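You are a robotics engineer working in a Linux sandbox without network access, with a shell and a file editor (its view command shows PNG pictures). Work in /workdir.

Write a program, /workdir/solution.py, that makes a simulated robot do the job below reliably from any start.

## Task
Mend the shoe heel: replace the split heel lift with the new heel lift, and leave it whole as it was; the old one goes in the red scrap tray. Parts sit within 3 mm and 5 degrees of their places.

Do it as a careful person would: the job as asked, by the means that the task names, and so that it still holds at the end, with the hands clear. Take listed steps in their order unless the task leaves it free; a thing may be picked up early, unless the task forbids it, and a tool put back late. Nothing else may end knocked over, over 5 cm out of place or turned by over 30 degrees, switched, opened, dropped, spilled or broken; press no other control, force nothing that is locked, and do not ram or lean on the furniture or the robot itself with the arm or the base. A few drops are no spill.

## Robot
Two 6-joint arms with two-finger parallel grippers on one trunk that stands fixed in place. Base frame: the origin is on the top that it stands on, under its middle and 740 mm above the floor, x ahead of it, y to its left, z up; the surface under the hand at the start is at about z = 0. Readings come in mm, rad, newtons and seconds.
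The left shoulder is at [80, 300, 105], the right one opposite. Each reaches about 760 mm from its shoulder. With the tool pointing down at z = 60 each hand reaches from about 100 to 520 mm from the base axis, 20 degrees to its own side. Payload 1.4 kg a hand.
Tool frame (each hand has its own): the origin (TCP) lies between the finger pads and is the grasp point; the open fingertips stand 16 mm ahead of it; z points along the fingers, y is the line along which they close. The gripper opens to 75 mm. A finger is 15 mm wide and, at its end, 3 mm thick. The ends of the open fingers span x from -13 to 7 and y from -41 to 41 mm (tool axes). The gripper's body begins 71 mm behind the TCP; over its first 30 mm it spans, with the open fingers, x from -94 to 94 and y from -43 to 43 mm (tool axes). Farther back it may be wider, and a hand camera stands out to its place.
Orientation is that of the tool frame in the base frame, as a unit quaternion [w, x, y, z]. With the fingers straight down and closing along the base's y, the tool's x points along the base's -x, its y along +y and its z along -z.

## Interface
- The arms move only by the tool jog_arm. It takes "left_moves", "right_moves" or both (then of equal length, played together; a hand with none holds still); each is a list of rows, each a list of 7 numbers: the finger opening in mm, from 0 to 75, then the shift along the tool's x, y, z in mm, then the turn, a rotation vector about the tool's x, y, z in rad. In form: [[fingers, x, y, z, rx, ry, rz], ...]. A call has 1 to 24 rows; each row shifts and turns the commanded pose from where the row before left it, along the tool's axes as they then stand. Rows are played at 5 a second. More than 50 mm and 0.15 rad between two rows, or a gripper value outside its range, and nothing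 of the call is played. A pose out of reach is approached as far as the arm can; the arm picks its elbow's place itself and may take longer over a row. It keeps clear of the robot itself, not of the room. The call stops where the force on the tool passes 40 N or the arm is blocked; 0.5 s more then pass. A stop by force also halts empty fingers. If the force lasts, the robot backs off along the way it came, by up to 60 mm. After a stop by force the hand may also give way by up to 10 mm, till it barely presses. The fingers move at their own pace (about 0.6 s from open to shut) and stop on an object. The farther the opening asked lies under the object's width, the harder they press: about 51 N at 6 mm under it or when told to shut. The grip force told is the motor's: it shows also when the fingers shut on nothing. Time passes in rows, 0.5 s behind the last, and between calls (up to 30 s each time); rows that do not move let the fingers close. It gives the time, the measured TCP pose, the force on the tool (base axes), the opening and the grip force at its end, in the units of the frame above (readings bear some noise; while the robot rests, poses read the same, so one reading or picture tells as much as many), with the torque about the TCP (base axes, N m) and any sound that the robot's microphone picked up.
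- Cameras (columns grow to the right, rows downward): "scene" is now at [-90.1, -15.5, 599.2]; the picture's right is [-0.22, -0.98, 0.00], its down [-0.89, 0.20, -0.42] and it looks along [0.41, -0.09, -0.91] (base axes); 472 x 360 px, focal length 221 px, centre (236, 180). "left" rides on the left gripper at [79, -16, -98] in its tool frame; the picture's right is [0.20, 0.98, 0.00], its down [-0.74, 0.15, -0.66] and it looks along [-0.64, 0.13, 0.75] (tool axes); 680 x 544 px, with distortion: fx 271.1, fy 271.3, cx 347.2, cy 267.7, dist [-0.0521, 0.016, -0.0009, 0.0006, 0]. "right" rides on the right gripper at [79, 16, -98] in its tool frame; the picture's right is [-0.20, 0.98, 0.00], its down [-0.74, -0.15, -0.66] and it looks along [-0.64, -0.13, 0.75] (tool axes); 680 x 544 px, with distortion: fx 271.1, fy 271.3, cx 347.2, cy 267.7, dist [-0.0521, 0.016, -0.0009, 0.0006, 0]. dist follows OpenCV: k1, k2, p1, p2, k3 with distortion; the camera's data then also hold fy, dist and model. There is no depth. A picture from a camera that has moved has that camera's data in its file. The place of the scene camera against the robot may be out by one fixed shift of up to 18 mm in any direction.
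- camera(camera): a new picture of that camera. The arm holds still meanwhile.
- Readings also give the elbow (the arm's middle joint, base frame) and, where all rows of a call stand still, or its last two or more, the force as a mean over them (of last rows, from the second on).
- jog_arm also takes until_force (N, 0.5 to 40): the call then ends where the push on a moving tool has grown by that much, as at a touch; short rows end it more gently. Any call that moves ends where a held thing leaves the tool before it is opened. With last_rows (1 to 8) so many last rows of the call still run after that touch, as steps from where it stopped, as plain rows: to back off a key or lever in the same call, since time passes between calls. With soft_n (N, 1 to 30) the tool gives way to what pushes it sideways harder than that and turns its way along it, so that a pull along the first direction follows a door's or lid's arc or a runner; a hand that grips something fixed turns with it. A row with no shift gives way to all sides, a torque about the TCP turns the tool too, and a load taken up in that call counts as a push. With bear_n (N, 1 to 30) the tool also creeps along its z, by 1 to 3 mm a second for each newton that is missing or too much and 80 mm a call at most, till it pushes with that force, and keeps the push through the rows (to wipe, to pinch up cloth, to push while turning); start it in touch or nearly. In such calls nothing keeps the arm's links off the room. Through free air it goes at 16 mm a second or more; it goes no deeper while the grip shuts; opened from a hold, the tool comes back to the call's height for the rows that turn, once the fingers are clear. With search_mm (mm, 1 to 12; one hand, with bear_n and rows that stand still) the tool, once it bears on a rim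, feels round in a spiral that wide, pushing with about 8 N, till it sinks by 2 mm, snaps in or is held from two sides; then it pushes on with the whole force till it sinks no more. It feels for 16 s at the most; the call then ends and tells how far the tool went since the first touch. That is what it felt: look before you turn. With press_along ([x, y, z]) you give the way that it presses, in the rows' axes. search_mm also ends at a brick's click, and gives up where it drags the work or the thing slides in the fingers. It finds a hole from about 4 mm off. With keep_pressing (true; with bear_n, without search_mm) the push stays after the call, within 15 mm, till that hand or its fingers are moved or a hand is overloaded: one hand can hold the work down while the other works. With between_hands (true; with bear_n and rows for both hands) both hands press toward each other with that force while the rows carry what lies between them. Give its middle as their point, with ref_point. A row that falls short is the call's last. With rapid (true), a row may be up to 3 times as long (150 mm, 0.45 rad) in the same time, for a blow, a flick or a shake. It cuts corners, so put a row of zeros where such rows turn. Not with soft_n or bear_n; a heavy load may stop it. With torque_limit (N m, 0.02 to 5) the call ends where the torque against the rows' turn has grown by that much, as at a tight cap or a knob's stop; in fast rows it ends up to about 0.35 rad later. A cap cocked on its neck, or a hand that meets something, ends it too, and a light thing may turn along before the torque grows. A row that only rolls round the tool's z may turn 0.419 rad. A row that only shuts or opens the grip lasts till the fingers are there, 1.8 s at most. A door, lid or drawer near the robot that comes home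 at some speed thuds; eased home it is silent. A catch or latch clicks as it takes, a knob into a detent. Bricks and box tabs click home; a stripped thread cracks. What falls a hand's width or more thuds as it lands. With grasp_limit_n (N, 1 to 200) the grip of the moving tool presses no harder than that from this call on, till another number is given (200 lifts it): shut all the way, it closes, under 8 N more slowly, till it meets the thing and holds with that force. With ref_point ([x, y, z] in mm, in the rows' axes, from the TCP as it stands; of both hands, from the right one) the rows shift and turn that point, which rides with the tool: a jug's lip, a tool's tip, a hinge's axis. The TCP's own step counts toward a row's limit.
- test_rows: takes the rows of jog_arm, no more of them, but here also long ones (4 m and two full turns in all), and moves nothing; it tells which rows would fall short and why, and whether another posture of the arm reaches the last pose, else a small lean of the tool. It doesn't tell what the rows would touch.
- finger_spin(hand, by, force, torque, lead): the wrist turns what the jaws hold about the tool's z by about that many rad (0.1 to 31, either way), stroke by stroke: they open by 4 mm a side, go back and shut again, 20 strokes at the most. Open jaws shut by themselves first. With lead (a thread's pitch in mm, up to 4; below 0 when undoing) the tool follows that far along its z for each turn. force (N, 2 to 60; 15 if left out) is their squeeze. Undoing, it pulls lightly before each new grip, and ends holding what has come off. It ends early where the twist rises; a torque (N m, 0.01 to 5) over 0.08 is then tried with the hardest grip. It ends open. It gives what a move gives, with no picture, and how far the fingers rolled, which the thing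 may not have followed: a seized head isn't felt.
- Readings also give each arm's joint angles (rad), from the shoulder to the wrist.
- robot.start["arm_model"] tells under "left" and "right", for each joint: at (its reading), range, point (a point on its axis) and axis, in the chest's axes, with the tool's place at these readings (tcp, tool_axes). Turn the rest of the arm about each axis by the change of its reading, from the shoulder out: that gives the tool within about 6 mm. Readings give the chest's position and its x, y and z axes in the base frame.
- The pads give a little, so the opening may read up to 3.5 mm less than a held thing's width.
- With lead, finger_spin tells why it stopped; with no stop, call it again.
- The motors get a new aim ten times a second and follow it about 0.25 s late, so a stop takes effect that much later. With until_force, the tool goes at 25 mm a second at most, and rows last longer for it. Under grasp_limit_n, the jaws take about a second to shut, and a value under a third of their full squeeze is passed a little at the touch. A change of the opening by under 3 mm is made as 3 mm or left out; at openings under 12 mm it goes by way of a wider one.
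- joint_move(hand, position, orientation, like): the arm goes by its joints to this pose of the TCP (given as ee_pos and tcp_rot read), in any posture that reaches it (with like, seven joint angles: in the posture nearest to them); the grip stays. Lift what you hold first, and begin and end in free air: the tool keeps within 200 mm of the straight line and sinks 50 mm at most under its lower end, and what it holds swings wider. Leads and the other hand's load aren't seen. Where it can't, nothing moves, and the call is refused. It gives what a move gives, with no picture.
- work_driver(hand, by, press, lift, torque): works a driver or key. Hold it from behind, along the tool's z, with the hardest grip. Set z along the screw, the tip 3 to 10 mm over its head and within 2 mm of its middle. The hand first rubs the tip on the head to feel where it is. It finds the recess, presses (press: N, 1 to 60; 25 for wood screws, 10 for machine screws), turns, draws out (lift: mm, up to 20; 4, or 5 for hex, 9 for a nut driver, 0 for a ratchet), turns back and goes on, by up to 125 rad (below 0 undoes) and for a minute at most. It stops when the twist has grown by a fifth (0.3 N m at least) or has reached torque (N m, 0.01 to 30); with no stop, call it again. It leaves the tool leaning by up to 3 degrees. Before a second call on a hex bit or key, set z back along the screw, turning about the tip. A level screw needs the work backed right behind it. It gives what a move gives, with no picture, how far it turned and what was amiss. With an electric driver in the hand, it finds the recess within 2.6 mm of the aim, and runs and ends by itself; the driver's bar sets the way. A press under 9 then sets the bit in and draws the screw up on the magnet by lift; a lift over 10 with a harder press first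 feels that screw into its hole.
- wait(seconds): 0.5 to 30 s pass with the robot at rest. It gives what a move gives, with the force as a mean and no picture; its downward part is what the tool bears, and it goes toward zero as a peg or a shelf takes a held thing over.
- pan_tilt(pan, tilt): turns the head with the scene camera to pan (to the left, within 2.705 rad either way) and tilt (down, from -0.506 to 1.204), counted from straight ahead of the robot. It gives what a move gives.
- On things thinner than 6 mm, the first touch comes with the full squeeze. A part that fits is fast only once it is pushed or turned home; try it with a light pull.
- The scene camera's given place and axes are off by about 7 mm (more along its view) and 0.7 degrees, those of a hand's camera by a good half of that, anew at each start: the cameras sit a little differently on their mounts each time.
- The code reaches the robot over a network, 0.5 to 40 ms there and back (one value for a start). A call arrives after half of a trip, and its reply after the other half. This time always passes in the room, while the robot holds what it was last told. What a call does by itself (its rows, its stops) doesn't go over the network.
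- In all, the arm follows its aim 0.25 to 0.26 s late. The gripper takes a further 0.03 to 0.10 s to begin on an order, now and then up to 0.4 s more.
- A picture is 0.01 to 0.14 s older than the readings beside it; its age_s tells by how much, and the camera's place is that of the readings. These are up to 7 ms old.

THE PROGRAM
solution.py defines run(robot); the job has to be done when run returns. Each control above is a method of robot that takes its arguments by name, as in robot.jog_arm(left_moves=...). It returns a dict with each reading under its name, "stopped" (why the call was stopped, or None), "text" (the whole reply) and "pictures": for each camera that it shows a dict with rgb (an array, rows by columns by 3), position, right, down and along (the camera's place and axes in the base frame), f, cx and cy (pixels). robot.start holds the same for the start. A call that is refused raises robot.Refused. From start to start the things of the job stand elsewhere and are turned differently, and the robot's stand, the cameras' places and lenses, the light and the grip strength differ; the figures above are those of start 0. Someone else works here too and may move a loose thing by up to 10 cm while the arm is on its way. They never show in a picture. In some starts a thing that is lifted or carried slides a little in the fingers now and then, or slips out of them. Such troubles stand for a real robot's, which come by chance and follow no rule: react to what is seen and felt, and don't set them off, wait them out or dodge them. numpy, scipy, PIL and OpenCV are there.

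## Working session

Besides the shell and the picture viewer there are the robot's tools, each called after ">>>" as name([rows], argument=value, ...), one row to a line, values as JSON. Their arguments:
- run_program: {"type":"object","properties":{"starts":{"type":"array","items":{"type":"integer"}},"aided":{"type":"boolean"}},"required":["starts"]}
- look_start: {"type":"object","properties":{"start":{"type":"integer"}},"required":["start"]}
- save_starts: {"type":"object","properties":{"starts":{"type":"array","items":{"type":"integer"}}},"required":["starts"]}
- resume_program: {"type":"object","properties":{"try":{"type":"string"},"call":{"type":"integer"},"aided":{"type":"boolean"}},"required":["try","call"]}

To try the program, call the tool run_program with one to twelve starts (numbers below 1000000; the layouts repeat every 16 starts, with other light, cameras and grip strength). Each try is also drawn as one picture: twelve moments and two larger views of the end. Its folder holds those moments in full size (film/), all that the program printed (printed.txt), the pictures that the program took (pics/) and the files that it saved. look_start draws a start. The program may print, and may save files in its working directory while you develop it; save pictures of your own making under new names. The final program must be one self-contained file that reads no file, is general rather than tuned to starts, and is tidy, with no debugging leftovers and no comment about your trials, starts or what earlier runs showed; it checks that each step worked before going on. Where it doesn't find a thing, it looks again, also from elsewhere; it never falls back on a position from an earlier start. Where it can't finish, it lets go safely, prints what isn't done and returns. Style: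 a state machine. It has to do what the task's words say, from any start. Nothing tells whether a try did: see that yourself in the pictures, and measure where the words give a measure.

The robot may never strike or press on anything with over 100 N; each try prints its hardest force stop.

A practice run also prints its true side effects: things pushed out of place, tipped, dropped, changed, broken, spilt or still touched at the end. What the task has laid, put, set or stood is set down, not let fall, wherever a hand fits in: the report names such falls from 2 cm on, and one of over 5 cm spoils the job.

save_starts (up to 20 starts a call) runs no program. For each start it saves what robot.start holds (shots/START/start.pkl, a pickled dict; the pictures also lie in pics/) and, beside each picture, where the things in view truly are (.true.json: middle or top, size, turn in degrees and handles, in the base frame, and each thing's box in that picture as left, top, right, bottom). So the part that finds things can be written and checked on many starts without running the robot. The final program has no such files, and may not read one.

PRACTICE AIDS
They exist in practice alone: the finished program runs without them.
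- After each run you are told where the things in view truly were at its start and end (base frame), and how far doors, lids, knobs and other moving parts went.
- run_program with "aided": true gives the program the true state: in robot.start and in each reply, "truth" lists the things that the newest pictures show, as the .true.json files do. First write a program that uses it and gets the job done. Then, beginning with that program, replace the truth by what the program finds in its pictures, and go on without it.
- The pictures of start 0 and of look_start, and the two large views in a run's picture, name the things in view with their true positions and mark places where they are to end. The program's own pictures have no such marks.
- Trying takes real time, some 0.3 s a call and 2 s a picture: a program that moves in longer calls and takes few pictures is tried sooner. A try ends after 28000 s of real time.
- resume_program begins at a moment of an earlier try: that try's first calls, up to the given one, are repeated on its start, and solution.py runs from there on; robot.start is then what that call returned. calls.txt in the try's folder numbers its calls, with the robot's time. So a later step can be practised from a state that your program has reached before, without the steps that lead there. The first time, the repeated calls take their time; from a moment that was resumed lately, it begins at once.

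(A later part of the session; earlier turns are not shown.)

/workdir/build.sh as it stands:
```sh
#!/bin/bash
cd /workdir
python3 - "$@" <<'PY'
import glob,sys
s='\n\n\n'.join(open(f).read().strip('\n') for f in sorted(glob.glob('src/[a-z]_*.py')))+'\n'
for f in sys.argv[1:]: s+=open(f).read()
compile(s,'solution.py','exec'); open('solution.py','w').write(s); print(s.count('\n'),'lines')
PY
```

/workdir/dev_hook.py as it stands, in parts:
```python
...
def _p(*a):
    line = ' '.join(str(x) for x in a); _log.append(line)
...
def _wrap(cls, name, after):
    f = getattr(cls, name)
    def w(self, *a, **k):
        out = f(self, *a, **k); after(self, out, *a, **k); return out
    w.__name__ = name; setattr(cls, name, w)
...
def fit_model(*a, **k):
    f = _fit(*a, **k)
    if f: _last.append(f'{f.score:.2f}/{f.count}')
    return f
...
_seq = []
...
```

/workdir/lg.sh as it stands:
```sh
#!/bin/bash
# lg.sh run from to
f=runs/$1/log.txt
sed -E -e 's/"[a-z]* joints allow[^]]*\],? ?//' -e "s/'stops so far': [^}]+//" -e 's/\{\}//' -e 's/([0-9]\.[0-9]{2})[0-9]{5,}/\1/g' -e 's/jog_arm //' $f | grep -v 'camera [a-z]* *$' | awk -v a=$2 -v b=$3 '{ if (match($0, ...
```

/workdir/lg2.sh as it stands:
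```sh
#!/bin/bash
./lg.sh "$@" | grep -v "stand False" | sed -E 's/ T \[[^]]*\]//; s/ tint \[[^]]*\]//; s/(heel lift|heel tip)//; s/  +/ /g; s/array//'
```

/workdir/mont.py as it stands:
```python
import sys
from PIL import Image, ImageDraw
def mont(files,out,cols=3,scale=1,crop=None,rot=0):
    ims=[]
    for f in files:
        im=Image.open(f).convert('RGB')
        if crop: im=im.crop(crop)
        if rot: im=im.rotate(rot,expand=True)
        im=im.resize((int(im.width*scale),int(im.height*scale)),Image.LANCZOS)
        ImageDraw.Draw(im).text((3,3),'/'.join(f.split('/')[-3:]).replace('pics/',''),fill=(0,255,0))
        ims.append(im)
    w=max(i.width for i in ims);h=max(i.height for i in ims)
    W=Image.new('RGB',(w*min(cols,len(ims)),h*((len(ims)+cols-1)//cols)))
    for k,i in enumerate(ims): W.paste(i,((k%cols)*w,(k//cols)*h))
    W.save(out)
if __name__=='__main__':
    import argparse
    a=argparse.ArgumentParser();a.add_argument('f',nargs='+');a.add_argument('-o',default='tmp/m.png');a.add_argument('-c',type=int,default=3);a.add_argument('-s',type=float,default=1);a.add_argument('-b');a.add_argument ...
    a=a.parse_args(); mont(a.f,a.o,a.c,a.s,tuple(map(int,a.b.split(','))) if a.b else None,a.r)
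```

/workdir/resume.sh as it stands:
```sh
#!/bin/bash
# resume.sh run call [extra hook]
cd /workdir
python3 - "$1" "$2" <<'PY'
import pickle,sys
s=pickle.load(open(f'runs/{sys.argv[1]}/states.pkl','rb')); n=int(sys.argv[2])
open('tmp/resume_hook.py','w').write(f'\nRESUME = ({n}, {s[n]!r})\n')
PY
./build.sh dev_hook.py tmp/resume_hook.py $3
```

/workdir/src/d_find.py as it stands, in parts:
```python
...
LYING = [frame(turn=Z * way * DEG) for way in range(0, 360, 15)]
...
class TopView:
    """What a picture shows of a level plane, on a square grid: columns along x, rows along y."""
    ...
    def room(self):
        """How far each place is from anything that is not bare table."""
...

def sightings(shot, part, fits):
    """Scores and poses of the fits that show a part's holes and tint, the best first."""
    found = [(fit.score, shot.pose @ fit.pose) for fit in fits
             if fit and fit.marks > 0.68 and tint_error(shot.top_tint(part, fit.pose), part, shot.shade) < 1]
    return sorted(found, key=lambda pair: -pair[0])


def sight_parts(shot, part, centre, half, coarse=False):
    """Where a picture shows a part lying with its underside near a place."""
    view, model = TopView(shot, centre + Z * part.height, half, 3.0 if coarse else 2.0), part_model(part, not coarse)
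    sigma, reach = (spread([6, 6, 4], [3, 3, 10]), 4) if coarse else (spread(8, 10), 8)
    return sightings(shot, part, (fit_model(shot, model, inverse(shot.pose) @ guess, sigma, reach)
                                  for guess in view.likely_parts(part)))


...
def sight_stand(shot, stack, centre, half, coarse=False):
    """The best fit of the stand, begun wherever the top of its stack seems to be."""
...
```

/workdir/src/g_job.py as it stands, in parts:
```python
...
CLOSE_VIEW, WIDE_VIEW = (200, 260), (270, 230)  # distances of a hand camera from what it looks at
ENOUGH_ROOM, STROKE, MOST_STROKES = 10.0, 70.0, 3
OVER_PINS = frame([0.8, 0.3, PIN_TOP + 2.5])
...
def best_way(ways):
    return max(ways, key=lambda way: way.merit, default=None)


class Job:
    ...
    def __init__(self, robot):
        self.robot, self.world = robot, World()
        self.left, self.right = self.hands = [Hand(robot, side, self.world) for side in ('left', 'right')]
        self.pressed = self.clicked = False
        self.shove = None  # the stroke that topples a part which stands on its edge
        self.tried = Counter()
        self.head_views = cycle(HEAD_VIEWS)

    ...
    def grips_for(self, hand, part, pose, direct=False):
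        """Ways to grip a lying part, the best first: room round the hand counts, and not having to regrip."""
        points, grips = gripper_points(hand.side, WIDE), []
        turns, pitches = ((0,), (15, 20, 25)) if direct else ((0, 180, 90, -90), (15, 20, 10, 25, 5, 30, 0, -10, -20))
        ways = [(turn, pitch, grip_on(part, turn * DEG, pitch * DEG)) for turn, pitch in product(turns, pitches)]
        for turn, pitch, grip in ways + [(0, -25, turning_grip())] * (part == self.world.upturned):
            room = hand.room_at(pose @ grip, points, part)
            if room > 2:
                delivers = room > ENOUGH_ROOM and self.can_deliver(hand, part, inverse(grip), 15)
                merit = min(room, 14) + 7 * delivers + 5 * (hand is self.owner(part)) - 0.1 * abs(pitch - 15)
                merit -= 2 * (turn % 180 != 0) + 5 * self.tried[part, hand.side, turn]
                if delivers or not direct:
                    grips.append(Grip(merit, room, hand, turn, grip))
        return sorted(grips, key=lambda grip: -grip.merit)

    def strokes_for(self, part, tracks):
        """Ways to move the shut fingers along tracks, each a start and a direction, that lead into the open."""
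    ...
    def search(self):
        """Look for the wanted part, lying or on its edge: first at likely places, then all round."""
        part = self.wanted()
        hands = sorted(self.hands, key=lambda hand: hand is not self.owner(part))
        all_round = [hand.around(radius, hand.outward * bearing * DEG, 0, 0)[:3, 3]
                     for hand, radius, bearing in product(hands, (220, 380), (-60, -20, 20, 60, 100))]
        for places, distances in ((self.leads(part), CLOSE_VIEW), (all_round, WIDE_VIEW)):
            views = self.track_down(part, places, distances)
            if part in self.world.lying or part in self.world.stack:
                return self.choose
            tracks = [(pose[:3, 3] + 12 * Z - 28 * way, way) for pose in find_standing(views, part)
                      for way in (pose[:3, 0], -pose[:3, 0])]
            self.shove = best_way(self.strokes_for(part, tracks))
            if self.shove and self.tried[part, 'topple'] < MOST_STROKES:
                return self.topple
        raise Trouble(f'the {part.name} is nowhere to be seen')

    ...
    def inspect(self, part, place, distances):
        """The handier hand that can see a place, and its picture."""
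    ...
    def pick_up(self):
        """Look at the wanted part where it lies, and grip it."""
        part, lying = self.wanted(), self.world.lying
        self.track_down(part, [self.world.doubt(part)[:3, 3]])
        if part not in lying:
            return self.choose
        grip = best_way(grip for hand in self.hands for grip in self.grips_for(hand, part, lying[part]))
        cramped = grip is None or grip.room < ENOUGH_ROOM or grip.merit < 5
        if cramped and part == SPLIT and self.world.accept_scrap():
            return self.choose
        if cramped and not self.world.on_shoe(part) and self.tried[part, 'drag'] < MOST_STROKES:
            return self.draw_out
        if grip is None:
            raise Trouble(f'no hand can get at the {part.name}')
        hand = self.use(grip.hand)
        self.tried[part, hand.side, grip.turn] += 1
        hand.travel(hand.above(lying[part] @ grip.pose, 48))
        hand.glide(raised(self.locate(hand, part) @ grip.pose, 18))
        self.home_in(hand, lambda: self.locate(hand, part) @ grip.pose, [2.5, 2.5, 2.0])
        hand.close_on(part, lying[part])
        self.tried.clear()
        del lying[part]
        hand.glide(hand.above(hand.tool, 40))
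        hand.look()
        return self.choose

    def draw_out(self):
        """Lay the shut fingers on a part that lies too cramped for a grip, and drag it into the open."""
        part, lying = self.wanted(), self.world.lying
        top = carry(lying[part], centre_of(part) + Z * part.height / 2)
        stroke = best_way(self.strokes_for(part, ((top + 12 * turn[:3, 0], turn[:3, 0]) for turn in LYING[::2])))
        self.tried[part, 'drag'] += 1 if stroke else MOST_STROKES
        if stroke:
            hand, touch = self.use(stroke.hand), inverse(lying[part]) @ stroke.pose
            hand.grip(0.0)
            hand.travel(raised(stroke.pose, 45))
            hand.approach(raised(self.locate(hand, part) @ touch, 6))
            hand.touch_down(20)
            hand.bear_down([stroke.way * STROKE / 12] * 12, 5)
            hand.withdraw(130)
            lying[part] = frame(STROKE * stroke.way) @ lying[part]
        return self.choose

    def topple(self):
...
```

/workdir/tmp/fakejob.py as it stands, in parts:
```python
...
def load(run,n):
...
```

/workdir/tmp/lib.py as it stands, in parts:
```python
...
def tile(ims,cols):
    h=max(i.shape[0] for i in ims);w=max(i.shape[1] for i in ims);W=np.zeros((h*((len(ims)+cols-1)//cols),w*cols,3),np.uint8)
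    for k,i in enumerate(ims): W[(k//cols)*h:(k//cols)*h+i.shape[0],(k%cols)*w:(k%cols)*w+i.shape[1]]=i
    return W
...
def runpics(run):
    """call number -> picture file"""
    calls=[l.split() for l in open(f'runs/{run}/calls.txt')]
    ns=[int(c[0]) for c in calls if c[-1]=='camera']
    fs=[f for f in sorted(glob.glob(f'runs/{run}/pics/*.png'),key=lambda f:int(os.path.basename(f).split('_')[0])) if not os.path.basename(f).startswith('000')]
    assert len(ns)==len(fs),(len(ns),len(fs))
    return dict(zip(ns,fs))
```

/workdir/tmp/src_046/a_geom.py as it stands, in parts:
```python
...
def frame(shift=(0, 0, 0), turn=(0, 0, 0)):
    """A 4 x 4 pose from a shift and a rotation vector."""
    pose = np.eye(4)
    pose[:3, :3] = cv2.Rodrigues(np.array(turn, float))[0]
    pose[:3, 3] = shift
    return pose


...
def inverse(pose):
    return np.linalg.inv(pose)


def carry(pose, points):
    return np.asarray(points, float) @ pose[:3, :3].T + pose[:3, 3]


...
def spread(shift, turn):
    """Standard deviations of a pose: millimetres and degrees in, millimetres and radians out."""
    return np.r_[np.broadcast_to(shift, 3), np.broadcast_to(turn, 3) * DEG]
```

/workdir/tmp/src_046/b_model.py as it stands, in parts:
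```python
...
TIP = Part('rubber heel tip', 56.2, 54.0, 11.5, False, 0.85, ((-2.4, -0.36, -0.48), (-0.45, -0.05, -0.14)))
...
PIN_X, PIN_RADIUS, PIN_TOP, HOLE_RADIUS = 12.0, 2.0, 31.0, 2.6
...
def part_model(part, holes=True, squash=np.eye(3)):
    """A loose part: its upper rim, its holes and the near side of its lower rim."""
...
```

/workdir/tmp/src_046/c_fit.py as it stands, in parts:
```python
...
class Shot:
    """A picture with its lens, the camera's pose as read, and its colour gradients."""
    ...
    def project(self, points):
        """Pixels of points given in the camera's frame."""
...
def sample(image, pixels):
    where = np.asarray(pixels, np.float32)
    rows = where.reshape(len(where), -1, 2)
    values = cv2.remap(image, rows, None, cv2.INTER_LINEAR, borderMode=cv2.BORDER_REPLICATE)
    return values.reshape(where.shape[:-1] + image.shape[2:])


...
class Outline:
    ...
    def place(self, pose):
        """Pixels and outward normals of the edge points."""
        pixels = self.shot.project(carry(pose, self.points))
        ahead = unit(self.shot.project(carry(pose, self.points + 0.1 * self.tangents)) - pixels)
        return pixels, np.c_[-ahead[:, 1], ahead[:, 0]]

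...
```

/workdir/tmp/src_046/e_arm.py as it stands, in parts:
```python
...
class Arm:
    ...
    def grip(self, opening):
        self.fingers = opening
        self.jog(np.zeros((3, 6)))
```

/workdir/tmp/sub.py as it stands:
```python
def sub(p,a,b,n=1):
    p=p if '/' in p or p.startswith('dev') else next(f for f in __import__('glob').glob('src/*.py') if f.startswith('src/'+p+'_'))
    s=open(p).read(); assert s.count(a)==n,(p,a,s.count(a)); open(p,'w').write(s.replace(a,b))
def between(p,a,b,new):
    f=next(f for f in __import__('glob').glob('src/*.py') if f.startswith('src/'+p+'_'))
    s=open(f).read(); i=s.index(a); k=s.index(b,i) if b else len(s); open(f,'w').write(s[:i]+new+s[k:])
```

```bash
cd /workdir && ./lg2.sh 048_start161 106 119 | cut -c1-170; echo ...; ./lg2.sh 048_start161 187 218 | cut -c1-170; cat > tmp/t.py <<'E'
exec(open('tmp/lib.py').read())
import mont
p=runpics('048_start161'); ks=[k for k in p if 186<k<218]; print(ks)
mont.mont([p[k] for k in ks[:6]],'tmp/m.png',3,0.7)
E
python3 - < tmp/t.py
```

```text
== scrap split t=145.5 #106
 #107 148.4 right 11 [310.2, -203.5, 173.0] F [-2.39, -0.04, -1.59] g 57.0 60.0 
 held split 0.93/82 tips [ 9.6 -0.4 4.5] rot [ -22.5 -0.9 -178.2]
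 #109 151.4 right 11 [307.7, -206.7, 70.4] F [0.27, 0.61, 0.66] g 57.0 60.1 
 held split 0.95/82 tips [10. -0.2 5. ] rot [ -22.2 -1. -178. ]
 #111 153.2 right 6 [306.4, -205.7, 31.4] F [-0.14, 0.41, 0.63] g 57.0 60.0 
 #112 154.8 right 5 [305.1, -205.9, 22.3] F [-0.2, 0.25, 6.98] g 57.0 60.1 
 push (12,) 2.9 lag [ -3. 22. 20. -43. -2. 1.]
 #113 156.3 right 5 [305.1, -205.7, 21.8] F [-1.57, 0.75, 15.38] g 57.0 60.6 
 push (12,) 11.6 lag [ -2. 34. 47. -80. -1. -1.]
 #114 157.4 right 3 [305.3, -205.7, 22.8] F [0.15, 0.12, 3.55] g 57.0 59.8 
 #115 158.8 right 3 [305.3, -205.4, 22.9] F [0.91, 0.35, 0.61] g 67.9 0.2 
 #116 160.5 right 6 [304.7, -205.6, 58.0] F [0.0, 0.13, -1.76] g 67.9 0.1 
 #117 162.8 right 9 [303.6, -206.3, 130.9] F [-0.6, 0.05, -1.52] g 67.9 0.0 
 #118 164.2 right 3 [303.6, -206.0, 131.3] F [-0.33, -0.34, -1.54] g 74.9 0.1 
 part split 0.99/82 (([ 312.8, -209.5, 0.8]), -160, 1, [-0.07, -0.18, -0.25])
== pick_up new t=164.2 #119
...
== pick_up sound t=267.9 #187
 #188 273.1 left 22 [303.0, 270.9, 94.6] F [0.31, -0.35, 1.02] g 74.9 0.1 
 stand True 0.95/68 [257.6 169. 102. ] -88.9 off [ 0. -0.2 -0.4 -1.1 -0.2 -0. ] 
 inspect sound [313. 257.3 -1.3] left
 sighted 0.91/82 0.49/88 0.49/82 0.46/84 [(0.91, [313.0, 262.0, -4.0], 1)]
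 tracked sound 1 [313. 261.6 -3.7]
 grips left [(10.8, 6, 0, 15), (9.7, 5, 0, 20), (9.5, 6, 0, 25), (8.5, 5, 0, 30)]
 grips right []
== draw_out sound t=273.1 #189
 #190 277.4 left 3 [302.7, 271.1, 93.5] F [0.53, -0.21, 1.25] g 0.0 46.0 
 #191 278.8 left 4 [303.1, 274.5, 68.3] F [2.31, -0.96, 0.57] g 0.0 45.9 
 part sound 0.94/81 (([313.1, 261.4, -2.3]), -38, 1, [-0.37, 0.18, -0.00])
 #193 280.6 left 6 [303.9, 273.9, 31.0] F [-0.03, -0.83, 1.47] g 0.0 45.2 
 approach err [1.6 0.1 0.4]
 #194 282.2 left 5 [303.4, 273.9, 27.0] F [0.0, -0.16, 11.33] g 0.0 45.7 
 push (12,) 8.0 lag [ -1. 29. 37. -56. -3. -4.]
 #195 285.1 left 12 [282.6, 327.7, 27.7] F [3.3, -2.8, 6.0] g 0.0 45.9 
 #196 285.9 joint_move left 0 [283.2, 327.0, 28.1] F [-0.5, 0.2, 4.1] g 0.0 45.9 
 #197 288.6 left 11 [283.8, 326.7, 128.1] F [-0.91, -0.25, -1.64] g 0.0 46.3 
 #198 290.3 left 3 [284.0, 326.5, 128.3] F [-0.73, -0.39, -1.31] g 74.9 0.1 
== pick_up sound t=290.3 #198
 #199 291.9 left 5 [262.7, 336.3, 94.1] F [0.26, -0.38, 0.82] g 74.9 0.1 
 inspect sound [278.1 322. -2.3] left
 sighted 0.93/89 0.44/81 0.71/78 [(0.93, [293.0, 311.0, -3.0], 1)]
 tracked sound 1 [292.9 310.6 -3.2]
 grips left [(26.0, 25, 0, 15), (25.5, 25, 0, 20), (25.5, 22, 0, 10), (25.0, 27, 0, 25)]
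 grips right []
 #201 295.5 left 12 [285.6, 312.1, 59.3] F [-0.14, -0.06, 1.1] g 74.9 0.0 
 part sound 0.95/82 (([292.7, 307.4, -1.8]), -44, 1, [-0.73, 0.20, 0.02])
 #203 297.1 left 5 [287.6, 306.1, 33.2] F [-0.2, 0.64, 1.29] g 74.9 0.1 
 part sound 0.97/83 (([292.6, 307. , -1.1]), -44, 0, [-1.05, 0.23, 0.07])
 #205 298.8 left 5 [284.4, 307.2, 23.3] F [-2.77, -1.54, 10.97] g 74.5 0.0 
 !! Trouble('the left hand met something') 
== recover sound t=298.8 #205
 #206 299.5 joint_move left 0 [284.3, 307.5, 23.8] F [-0.9, -1.7, 4.5] g 74.9 0.0 
 #207 300.7 left 3 [284.3, 307.6, 23.9] F [-1.04, -0.99, 2.83] g 74.9 0.0 
 #208 302.4 left 6 [285.8, 307.1, 71.0] F [-0.02, 0.0, -1.09] g 74.9 0.1 
== pick_up sound t=302.4 #208
 #209 304.8 left 9 [278.0, 322.8, 96.6] F [-2.34, -0.4, -1.3] g 74.9 0.0 
 inspect sound [292.6 307. -1.1] left
 sighted 0.93/88 0.42/81 [(0.93, [292.0, 310.0, -2.0], 1)]
 tracked sound 1 [291.8 310.2 -2.2]
 grips left [(21.0, 24, 0, 15), (20.5, 25, 0, 20), (20.5, 23, 0, 10), (20.0, 26, 0, 25)]
 grips right []
 #211 308.1 left 11 [286.3, 312.5, 62.6] F [-0.39, 0.27, 1.19] g 74.9 0.1 
 part sound 0.95/83 (([292.9, 307.1, -1.6]), -44, 0, [-0.58, 0.20, 0.01])
 #213 309.8 left 5 [287.5, 307.7, 32.9] F [-0.19, 0.66, 1.19] g 74.9 0.1 
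 part sound 0.97/82 (([292.7, 307.1, -1. ]), -45, 0, [-1.08, 0.23, 0.09])
 #215 311.4 left 5 [285.5, 307.1, 23.6] F [-2.28, -0.12, 11.94] g 74.9 0.1 
 !! Trouble('the left hand met something') 
== recover sound t=311.4 #215
 #216 312.2 joint_move left 0 [285.6, 307.3, 24.2] F [0.5, -0.8, 4.7] g 74.9 0.0 
 #217 313.3 left 3 [285.7, 307.3, 24.3] F [-0.82, -0.76, 3.81] g 74.9 0.1 
 #218 315.0 left 6 [286.9, 307.0, 70.9] F [-0.17, 0.13, -1.22] g 74.9 0.0 
== pick_up sound t=315.0 #218
[187, 189, 192, 200, 202, 204, 210, 212, 214]
```

View /workdir/tmp/m.png

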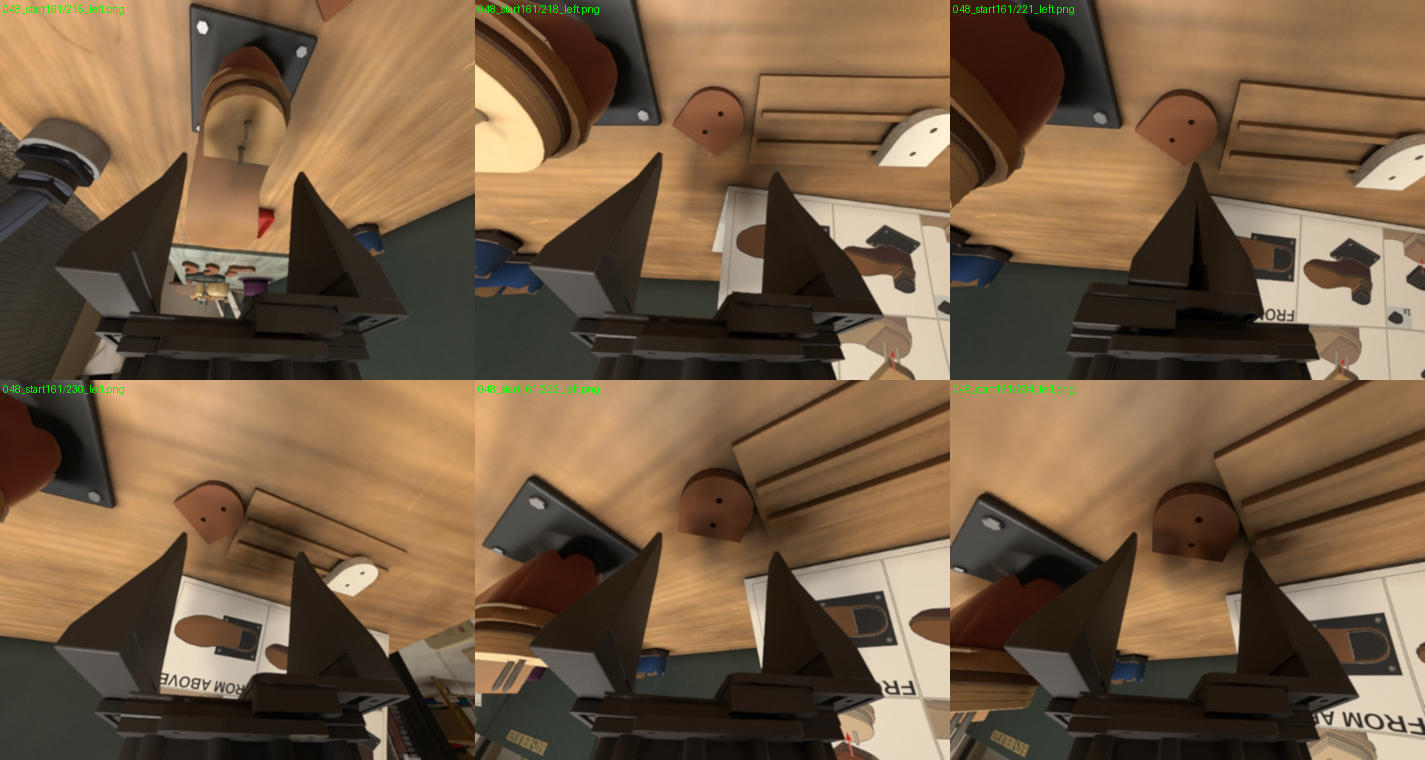

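```bash
cd /workdir && ./lg2.sh 048_start160 170 182 | cut -c1-230; echo ...; ./lg2.sh 048_start162 162 222 | grep -v "part sound\|approach" | cut -c1-150 | head -50
```

```text
== pick_up rubber t=246.8 #170
 #171 252.4 left 24 [76.5, 526.4, 121.1] F [0.4, 1.7, 1.5] g 75.0 0.1 
 #172 253.9 left 5 [76.2, 526.6, 86.6] F [0.19, -0.29, 1.21] g 75.0 0.1 
 inspect rubber [ 79.3 519.5 0.5] left
 sighted 0.98/66 [(0.98, [80.0, 521.0, 0.0], 9)]
 tracked rubber 1 [ 80. 521.3 0.3]
 grips left [(22.0, 40, 0, -25), (19.0, 60, 180, 15), (18.5, 60, 180, 20), (18.5, 61, 180, 10)]
 grips right []
 #174 259.4 left 22 [69.1, 503.8, 67.1] F [0.78, -0.06, 1.09] g 75.0 0.0 
 part rubber 0.97/83 0.99/52 (([ 83.7, 520.5, 0. ]), -143, 6, [-0.97, -0.23, -0.31])
 #176 260.4 left 5 [69.6, 504.2, 60.2] F [-0.9, 0.2, 0.8] g 75.0 0.1 
 !! Trouble('the left hand stopped: out of reach') 
== recover rubber t=260.4 #176
 #177 261.1 joint_move left 0 [69.7, 504.6, 60.5] F [-1.1, 0.8, 0.5] g 75.0 0.3 
 #178 262.2 left 3 [69.8, 504.6, 60.5] F [-1.05, 0.77, -0.24] g 75.0 0.0 
 #179 264.1 left 7 [70.5, 504.4, 108.9] F [-0.34, 0.38, -1.8] g 75.0 0.1 
== pick_up rubber t=264.1 #179
 #180 268.7 left 20 [77.9, 527.9, 88.8] F [-0.37, -2.24, -1.37] g 75.0 0.1 
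 inspect rubber [ 83.7 520.5 0. ] left
 sighted 0.98/66 [(0.98, [80.0, 521.0, 0.0], 9)]
 tracked rubber 1 [ 80.4 521. 0.5]
 grips left [(19.0, 59, 180, 15), (18.5, 60, 180, 20), (18.5, 60, 180, 10), (18.0, 61, 180, 25)]
 grips right []
 #182 272.2 left 12 [78.8, 512.7, 68.0] F [-0.55, 0.02, 1.38] g 75.0 0.1 
 part rubber 0.95/82 0.99/66 (([ 82.7, 523.7, 1.2]), -143, 3, [-1.30, -0.18, -0.27])
...
== pick_up sound t=235.8 #162
 #163 240.3 left 19 [322.0, 181.7, 82.9] F [-0.02, -0.29, 0.86] g 75.0 0.0 
 stand True 0.96/68 [258.1 74.9 102. ] -87.6 off [ 0. -0.2 -0.3 -0.1 3. -0.2] 
 inspect sound [325. 175.9 -3.9] left
 sighted 0.94/82 0.52/84 0.45/84 0.35/90 [(0.94, [322.0, 175.0, -3.0], 1)]
 tracked sound 1 [321.6 174.7 -2.7]
 grips left [(13.5, 28, 90, -20), (10.6, 6, 0, 20), (10.1, 5, 0, 15), (10.0, 6, 0, 5)]
 grips right [(11.0, 17, 90, 25), (7.4, 9, 180, 30), (6.3, 9, 0, -10), (6.2, 10, 0, -20)]
 #165 244.1 left 13 [321.7, 171.9, 66.0] F [0.13, -0.21, 1.07] g 75.0 0.1 
 #167 245.6 left 5 [317.5, 170.4, 40.9] F [-0.13, -0.51, 0.88] g 75.0 0.0 
 #169 247.0 left 4 [320.3, 170.4, 36.4] F [3.84, 0.88, 11.58] g 75.0 0.0 
 !! Trouble('the left hand met something') 
== recover sound t=247.0 #169
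 #170 247.8 joint_move left 0 [318.9, 170.3, 37.8] F [1.3, -0.2, 4.7] g 75.0 0.1 
 #171 248.9 left 3 [318.9, 170.3, 38.0] F [0.6, -0.41, 3.35] g 75.0 0.0 
 #172 250.6 left 6 [319.5, 170.6, 82.3] F [0.42, 0.07, -1.49] g 75.0 0.1 
== pick_up sound t=250.6 #172
 #173 253.3 left 11 [319.5, 181.8, 88.5] F [3.42, -0.78, 0.95] g 75.0 0.2 
 stand True 0.96/72 [255.9 73.8 102. ] -88.0 off [ 0. -0.1 -0.1 -0. 2.9 -0.2] 
 inspect sound [318.2 174. 0.5] left
 sighted 0.95/82 0.44/83 0.35/90 0.41/90 [(0.95, [320.0, 173.0, -2.0], 1)]
 tracked sound 1 [320.1 173.2 -2.4]
 grips left [(10.3, 6, 0, 20), (9.8, 5, 0, 15), (9.7, 6, 0, 5), (9.0, 5, 0, 10)]
 grips right [(11.5, 23, 90, 20), (11.0, 14, 90, 25), (4.6, 6, 180, 30), (3.5, 6, 0, -10)]
 #175 258.5 left 20 [-9.8, 572.3, 184.7] F [-0.16, 0.22, -1.76] g 75.0 0.1 
 #176 259.4 joint_move right 0 [-16.3, -568.2, 184.9] F [-0.3, -2.5, 1.6] g 75.0 0.0 
 #177 264.8 right 24 [500.1, -347.4, 173.7] F [-3.7, -0.2, -1.6] g 75.0 0.0 
 #178 269.8 right 22 [305.2, 170.0, 66.5] F [-0.82, -1.67, 0.29] g 75.0 0.1 
 #180 271.6 right 6 [312.5, 156.6, 25.8] F [2.92, 5.14, 0.72] g 75.0 0.1 
 #182 272.4 joint_move right 0 [311.7, 156.6, 25.3] F [-0.5, -0.6, -0.6] g 75.0 0.1 
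 #183 273.9 right 5 [314.7, 159.3, 22.3] F [2.02, 4.55, 2.92] g 75.0 0.2 
 #185 275.7 right 6 [317.3, 166.0, 28.9] F [1.68, 3.52, 2.0] g 75.0 0.1 
 #187 276.5 joint_move right 0 [317.1, 166.2, 28.7] F [0.1, -0.9, 0.1] g 75.0 0.1 
 #188 278.0 right 5 [316.6, 164.7, 28.0] F [1.74, 3.98, 4.42] g 75.0 0.0 
 #190 278.9 joint_move right 0 [316.3, 164.9, 27.9] F [1.9, 1.5, 2.6] g 75.0 0.0 
 #191 280.4 right 5 [318.1, 164.5, 27.7] F [1.56, 3.24, 4.37] g 75.0 0.0 
 #193 281.2 joint_move right 0 [317.8, 164.7, 27.7] F [-0.2, -1.6, 2.3] g 75.0 0.0 
 #194 282.9 right 6 [318.3, 162.6, 26.0] F [1.85, 2.68, 4.36] g 75.0 0.0 
 #196 283.7 joint_move right 0 [317.9, 163.1, 26.3] F [0.9, 1.0, 2.2] g 75.0 0.0 
 #197 285.4 right 6 [317.0, 162.4, 26.0] F [0.57, 1.16, 1.95] g 75.0 0.1 
 #199 286.2 joint_move right 0 [316.2, 163.2, 25.9] F [-1.3, -3.5, -0.8] g 75.0 0.1 
 #200 288.0 right 6 [317.4, 162.3, 25.9] F [0.87, 1.42, 3.13] g 75.0 0.0 
 #202 289.6 right 5 [318.5, 164.7, 26.7] F [2.04, 2.21, 7.77] g 74.8 0.0 
 !! Trouble('the hand does not get close enough') 
== recover sound t=289.6 #203
 #204 290.4 joint_move right 0 [318.6, 164.9, 26.9] F [-0.8, -1.8, 4.0] g 75.0 0.1 
 #205 291.5 right 3 [318.6, 164.9, 27.0] F [-0.71, -1.8, 3.27] g 75.0 0.1 
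 #206 293.3 right 6 [318.5, 165.3, 76.0] F [-1.39, -3.12, -0.14] g 75.0 0.1 
== pick_up sound t=293.3 #206
 #207 298.7 right 24 [451.0, -480.4, 165.8] F [4.0, -2.2, 2.2] g 75.0 0.1 
```

```bash
cd /workdir && python3 - <<'E'
exec(open('tmp/sub.py').read())
sub('d','''def sightings(shot, part, fits):''','''def bare_room(shot, place):
    """How far, up to 40 mm, a picture shows bare table round a place."""
    return TopView(shot, place * (X + Y), 40, 2.0).room()[20, 20] if shot else 0.0


def sightings(shot, part, fits):''')
sub('g','''        self.tried = Counter()
''','''        self.tried, self.strokes = Counter(), Counter()  # the grips and the strokes since a part was last picked up
''')
sub('g','ENOUGH_ROOM, STROKE, MOST_STROKES = 10.0, 70.0, 3','ENOUGH_ROOM, STROKE, MOST_GRIPS, MOST_STROKES = 10.0, 70.0, 3, 3')
sub('g','self.tried[part, hand.side, turn]','self.tried[hand.side, turn]')
sub('g','self.tried[part, hand.side, grip.turn] += 1','self.tried[hand.side, grip.turn] += 1')
sub('g',"self.tried[part, 'topple']","self.strokes['topple']",2)
sub('g',"self.tried[part, 'drag']","self.strokes['drag']",2)
sub('g','grip.room < ENOUGH_ROOM or grip.merit < 5','grip.room < ENOUGH_ROOM or sum(self.tried.values()) >= MOST_GRIPS')
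sub('g','''        self.tried.clear()
        del lying''','''        self.tried, self.strokes = Counter(), Counter()
        del lying''')
sub('g','''        stroke = best_way(self.strokes_for(part, ((top + 12 * turn[:3, 0], turn[:3, 0]) for turn in LYING[::2])))
''','''        _, shot = self.inspect(part, top, WIDE_VIEW)
        tracks = [(top + 12 * turn[:3, 0], turn[:3, 0]) for turn in LYING[::2]]
        stroke = best_way(stroke._replace(merit=stroke.merit + bare_room(shot, top + 80 * stroke.way))
                          for stroke in self.strokes_for(part, tracks))
''')
sub('g','''            lying[part] = frame(STROKE * stroke.way) @ lying[part]
''','''            lying[part] = frame(STROKE * stroke.way) @ lying[part]
            self.tried.clear()
''')
E
cat > tmp/exp.py <<'E'

_br = bare_room; _seen = {}
def bare_room(shot, place):
    out = _br(shot, place); _seen[tuple(place[:2].round())] = round(float(out)); return out
_wrap(Job, 'draw_out', lambda s, o: (_p('   bare', [(int(a), int(b), v) for (a, b), v in _seen.items()]), _seen.clear()))
E
python3 --version; awk 'length>120{print FILENAME": "FNR}' src/*.py; ./resume.sh 048_start161 187 tmp/exp.py
```

```text
Python 3.13.15
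1857 lines
```

>>> resume_program(try="048_start161", call=179, aided=true)

```text
start 161: the program ran to its end; ended at 554 s after 154 calls; force stops 0; side effects: heel split was dropped, not set down; picture: runs/049_start161/film.png
truly, at the start (base frame, mm): new heel lift middle [216.0, 308.0, 6.0], turned 168.0 degrees; sound heel lift middle [250.0, 171.0, 120.0], turned -90.0 degrees; rubber heel tip middle [250.0, 170.0, 132.0], turned -90.0 degrees; split heel lift middle [250.0, 171.0, 108.0], turned -90.0 degrees; red scrap tray top [320.0, -200.0, 4.0], turned -90.0 degrees; red scrap tray middle [320.0, -200.0, 15.0], turned -90.0 degrees; mended loafer middle [578.0, -287.0, 44.0], turned -82.0 degrees; lift board middle [310.0, 400.0, 8.0], turned -90.0 degrees; narrow heel lift middle [312.0, 450.0, 22.0], turned 0.0 degrees; leaflet middle [518.0, 473.0, 133.0], turned -98.0 degrees; mended loafer middle [682.0, -273.0, 44.0], turned -82.0 degrees
truly, at the end (base frame, mm): new heel lift middle [251.0, 171.0, 108.0], turned -90.0 degrees; sound heel lift middle [251.0, 170.0, 120.0], turned -90.0 degrees; rubber heel tip middle [179.0, 563.0, 6.0], turned 64.0 degrees; split heel lift middle [319.0, -204.0, 10.0], turned -160.0 degrees; red scrap tray top [320.0, -201.0, 4.0], turned -90.0 degrees; narrow heel lift middle [312.0, 456.0, 22.0], turned -2.0 degrees; lift board middle [309.0, 407.0, 8.0], turned -92.0 degrees
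put_on: the rubber heel tip missed the pins
put_on: the rubber heel tip missed the pins
put_on: the rubber heel tip missed the pins
put_on: the rubber heel tip missed the pins
put_on: the rubber heel tip missed the pins
Not done: put the rubber heel tip on; press the tip home; check the mended heel.
pick_up:sound#187 draw_out:sound#189 pick_up:sound#201 park:sound#212 pick_up:sound#223 put_on:sound#234 pick_up:rubber#250 put_on:rubber#262! recover:rubber#277 put_on:rubber#279! recover:rubber#289 put_on:rubber#291! recover:rubber#301 put_on:rubber#303! recover:rubber#313 put_on:rubber#315! recover:rubber#325 park:rubber#327 recover:rubber#337
```

```bash
cd /workdir && ./lg2.sh 049_start161 187 201 | cut -c1-330 | grep -v "^ #"; ./lg2.sh 049_start161 250 264 | cut -c1-170 | grep -v "^ #"; cat > tmp/t.py <<'E'
exec(open('tmp/lib.py').read())
import mont
fs=sorted(glob.glob('runs/049_start161/pics/*.png'),key=lambda f:int(os.path.basename(f).split('_')[0]))
cams=[int(l.split()[0][1:]) for l in open('runs/049_start161/log.txt') if ' camera ' in l]
fs=fs[-len(cams):]; p=dict(zip(cams,fs)); ks=[k for k in p if 250<k<268]; print(ks)
mont.mont([p[k] for k in ks[:6]],'tmp/m.png',3,1.4,(180,60,520,330))
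E
python3 - < tmp/t.py
```

```text
== pick_up sound t=0 #187
 stand True 0.98/66 [257.4 167.3 101.9] -89.0 off [ 0. -0.2 -0.5 -0.8 -0.2 -0. ] 
 inspect sound [313. 257.3 -1.3] left
 sighted 0.91/83 0.50/82 0.51/83 0.49/75 [(0.91, [312.0, 260.0, -3.0], 1)]
 tracked sound 1 [312.5 260.1 -2.5]
 grips left [(10.5, 5, 0, 15), (9.7, 5, 0, 20), (9.5, 6, 0, 25), (8.4, 5, 0, 30)]
 grips right []
== draw_out sound t=264.0 #189
 stand True 0.98/161 [256.4 169.6 102. ] -88.8 off [ 0. -0.2 -0.4 -0.7 -0.3 -0. ] 
 inspect sound [310.9 261.1 9.4] left
 part sound 0.93/80 (([311.7, 259.6, -1.2]), -39, 1, [-0.41, 0.20, 0.00])
 approach err [ 4. -4.8 -2. ]
 push (12,) 10.1 lag [ 3. 30. 30. -46. 8. 4.]
 bare [(351, 330, 12), (311, 341, 6), (271, 330, 0), (242, 301, 22), (231, 261, 27)]
== pick_up sound t=285.4 #201
== pick_up rubber t=364.7 #250
 inspect rubber [144.2 542.1 -0.3] left
 sighted 0.97/63 [(0.97, [143.0, 541.0, -0.0], 8)]
 tracked rubber 1 [143.4 540.6 -0.4]
 grips left [(26.0, 121, 0, 15), (25.5, 115, 0, 20), (25.5, 127, 0, 10), (25.0, 110, 0, 25)]
 grips right []
 part rubber 0.86/84 0.98/66 (([144.6, 541.7, -0.2]), 126, 2, [-1.12, -0.25, -0.34])
 part rubber 0.98/66 (([145.4, 541.8, 0.8]), 126, 2, [-1.17, -0.25, -0.34])
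 approach err [-1.6 -1.4 0.9]
 part rubber 0.97/66 (([145. , 542. , 0.7]), 126, 2, [-1.36, -0.23, -0.34])
 held rubber 0.93/67 tips [ 5.3 -0.5 5. ] rot [ -0. -14.9 -0.1]
== put_on rubber t=382.1 #262
 held rubber 0.91/67 tips [ 4.4 -0.6 5.6] rot [ 0.4 -14.3 0.5]
 stand True 0.95/131 [255.7 169.8 102.2] -89.3 off [ 0. -0.1 -0.3 -0.9 0.4 -0.1] held@stand [ 2.4 1.8 70.4] [-0.7 -0.3 0. ]
 held rubber 0.90/67 tips [ 4.2 -0.6 5.9] rot [ 0.4 -14.1 0.5]
 stand True 0.95/131 [255.7 169.9 102.2] -89.3 off [ 0. -0.1 -0.3 -0.9 0.4 -0.1] held@stand [ 2.7 1.8 70.2] [-0.7 -0.4 0. ]
[253, 255, 257, 259, 262, 265, 266]
```

View /workdir/tmp/m.png

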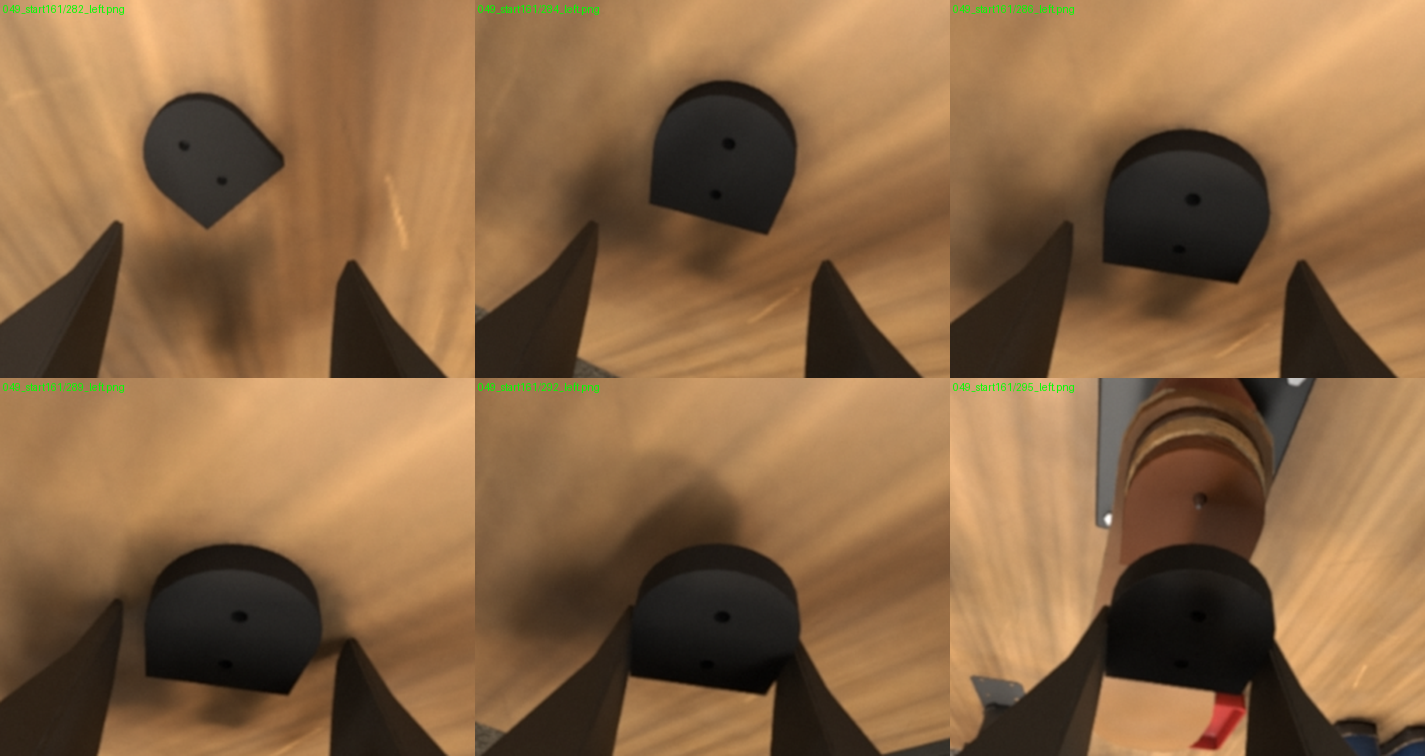

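```bash
cd /workdir && cat > tmp/t.py <<'E'
exec(open('tmp/lib.py').read())
import re
def views(run):
    fs=sorted([f for f in glob.glob(f'runs/{run}/pics/*.png') if not os.path.basename(f).startswith('000')],key=lambda f:int(os.path.basename(f).split('_')[0]))
    lines=open(f'runs/{run}/log.txt').read().split('\n')
    out=[];cam=None
    seq=[]
    for l in lines:
        if ' camera ' in l and l.strip().startswith('#'): seq.append(l); cam=len(seq)-1
        if 'DROP' in l: seq+= ['x','x']
        if re.match(r'\s+tracked rubber heel tip \d+ \[',l): out.append((cam,np.array(re.findall(r'-?\d+\.?\d*',l.split('[')[1]),float)))
    if len(fs)<len(seq): return []
    fs=fs[-len(seq):]
    return [(fs[c],p) for c,p in out]
res=[]
for run in [os.path.basename(r) for pat in ('049*','048*','047*','046*','044*','043*','036*') for r in sorted(glob.glob('runs/'+pat))]:
    for f,p in views(run):
        s=Shot(vis.load(f),shade=1.0)
        found=sight_parts(s,TIP,p*[1,1,0],80)
        if not found or found[0][0]<0.85: print('none',f); continue
        res.append((f,found[0][1]))
pickle.dump(res,open('tmp/tips.pkl','wb')); print(len(res))
E
python3 - < tmp/t.py; cat > tmp/t2.py <<'E'
exec(open('tmp/lib.py').read())
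res=pickle.load(open('tmp/tips.pkl','rb')); ims=[]
def depth(shot,pose):
    line=np.arange(-6,6.1,0.5); grid=np.stack(np.meshgrid(line,line,[TIP.height]),axis=-1)[:,:,0]
    spots=[sample(shot.tints,shot.project(carry(inverse(shot.pose)@pose,grid+x*X)))[...,0] for x in (-PIN_X,PIN_X)]
    return [np.median(s)-s[6:-6,6:-6].min() for s in spots]
for f,pose in res:
    s=Shot(vis.load(f),shade=1.0)
    fit=fit_model(s, part_model(TIP._replace(holes=True)), inverse(s.pose) @ pose, spread(2, 2), 3)
    d=depth(s,pose)
    line=np.arange(-35,35,0.5); grid=np.stack(np.meshgrid(line,line,[TIP.height]),axis=-1)[:,:,0]
    im=np.ascontiguousarray((255*(sample(s.rgb,s.project(carry(inverse(s.pose)@pose,grid)))/255)**.55).clip(0,255).astype(np.uint8))
    cv2.putText(im,f'{fit.marks:.2f} {d[0]:.2f} {d[1]:.2f}',(2,12),0,.42,(0,255,0),1); ims.append(im)
cv2.imwrite('tmp/m.png',tile(ims,10)[...,::-1])
E
python3 - < tmp/t2.py
```

```text
36
```

View /workdir/tmp/m.png

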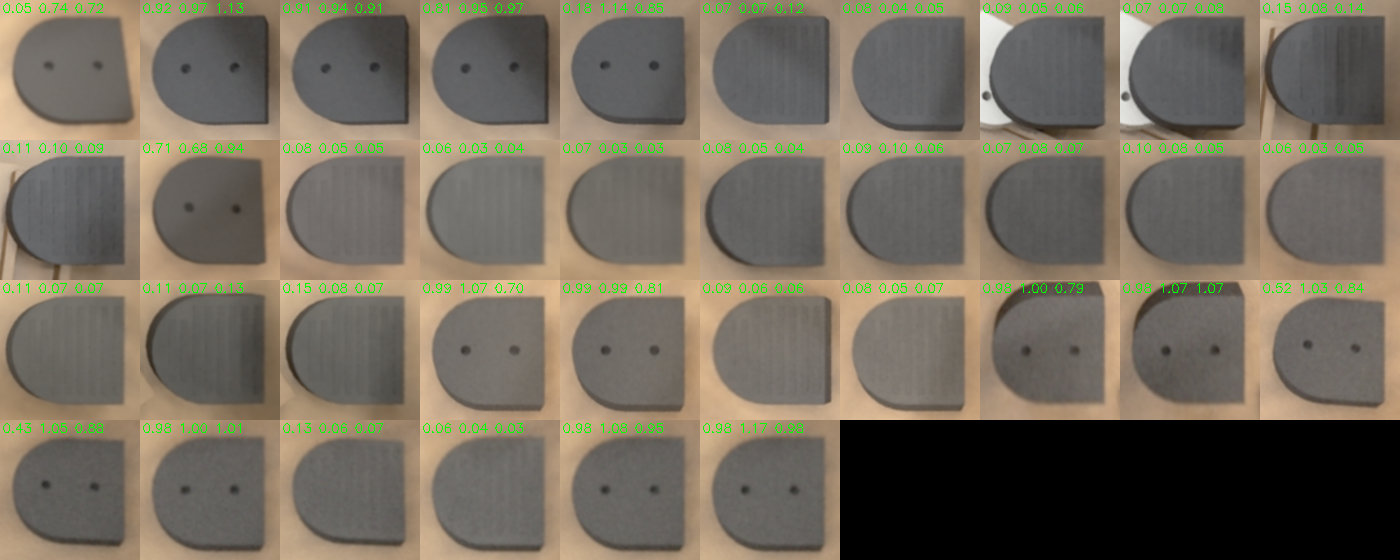

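```bash
cd /workdir && python3 - <<'E'
exec(open('tmp/sub.py').read())
between('d','def shows_holes','def sight_stand(','''def shows_holes(shot, part, pose):
    """Whether the upper face of a part has a dark spot at the place of each pin."""
    line = np.arange(-4, 4.1, 0.5)
    patch = np.stack(np.meshgrid(line, line, [part.height]), axis=-1)[:, :, 0]
    spots = [shot.project(carry(inverse(shot.pose) @ pose, patch + x * X)) for x in (-PIN_X, PIN_X)]
    return all(np.median(light) - light.min() > 0.35 for light in (sample(shot.tints, at)[..., 0] for at in spots))


''')
E
cat > tmp/t2.py <<'E'
exec(open('tmp/lib.py').read())
print([int(shows_holes(Shot(vis.load(f),shade=1.0),TIP,pose)) for f,pose in pickle.load(open('tmp/tips.pkl','rb'))])
E
python3 - < tmp/t2.py
cat > tmp/exp.py <<'E'

_sh = shows_holes
def shows_holes(shot, part, pose):
    out = _sh(shot, part, pose); _seq.append(f'(holes {int(out)})'); return out
E
./build.sh dev_hook.py tmp/drop_hook.py tmp/exp.py
```

```text
[1, 1, 1, 1, 1, 0, 0, 0, 0, 0, 0, 1, 0, 0, 0, 0, 0, 0, 0, 0, 0, 0, 0, 1, 1, 0, 0, 1, 1, 1, 1, 1, 0, 0, 1, 1]
1875 lines
```

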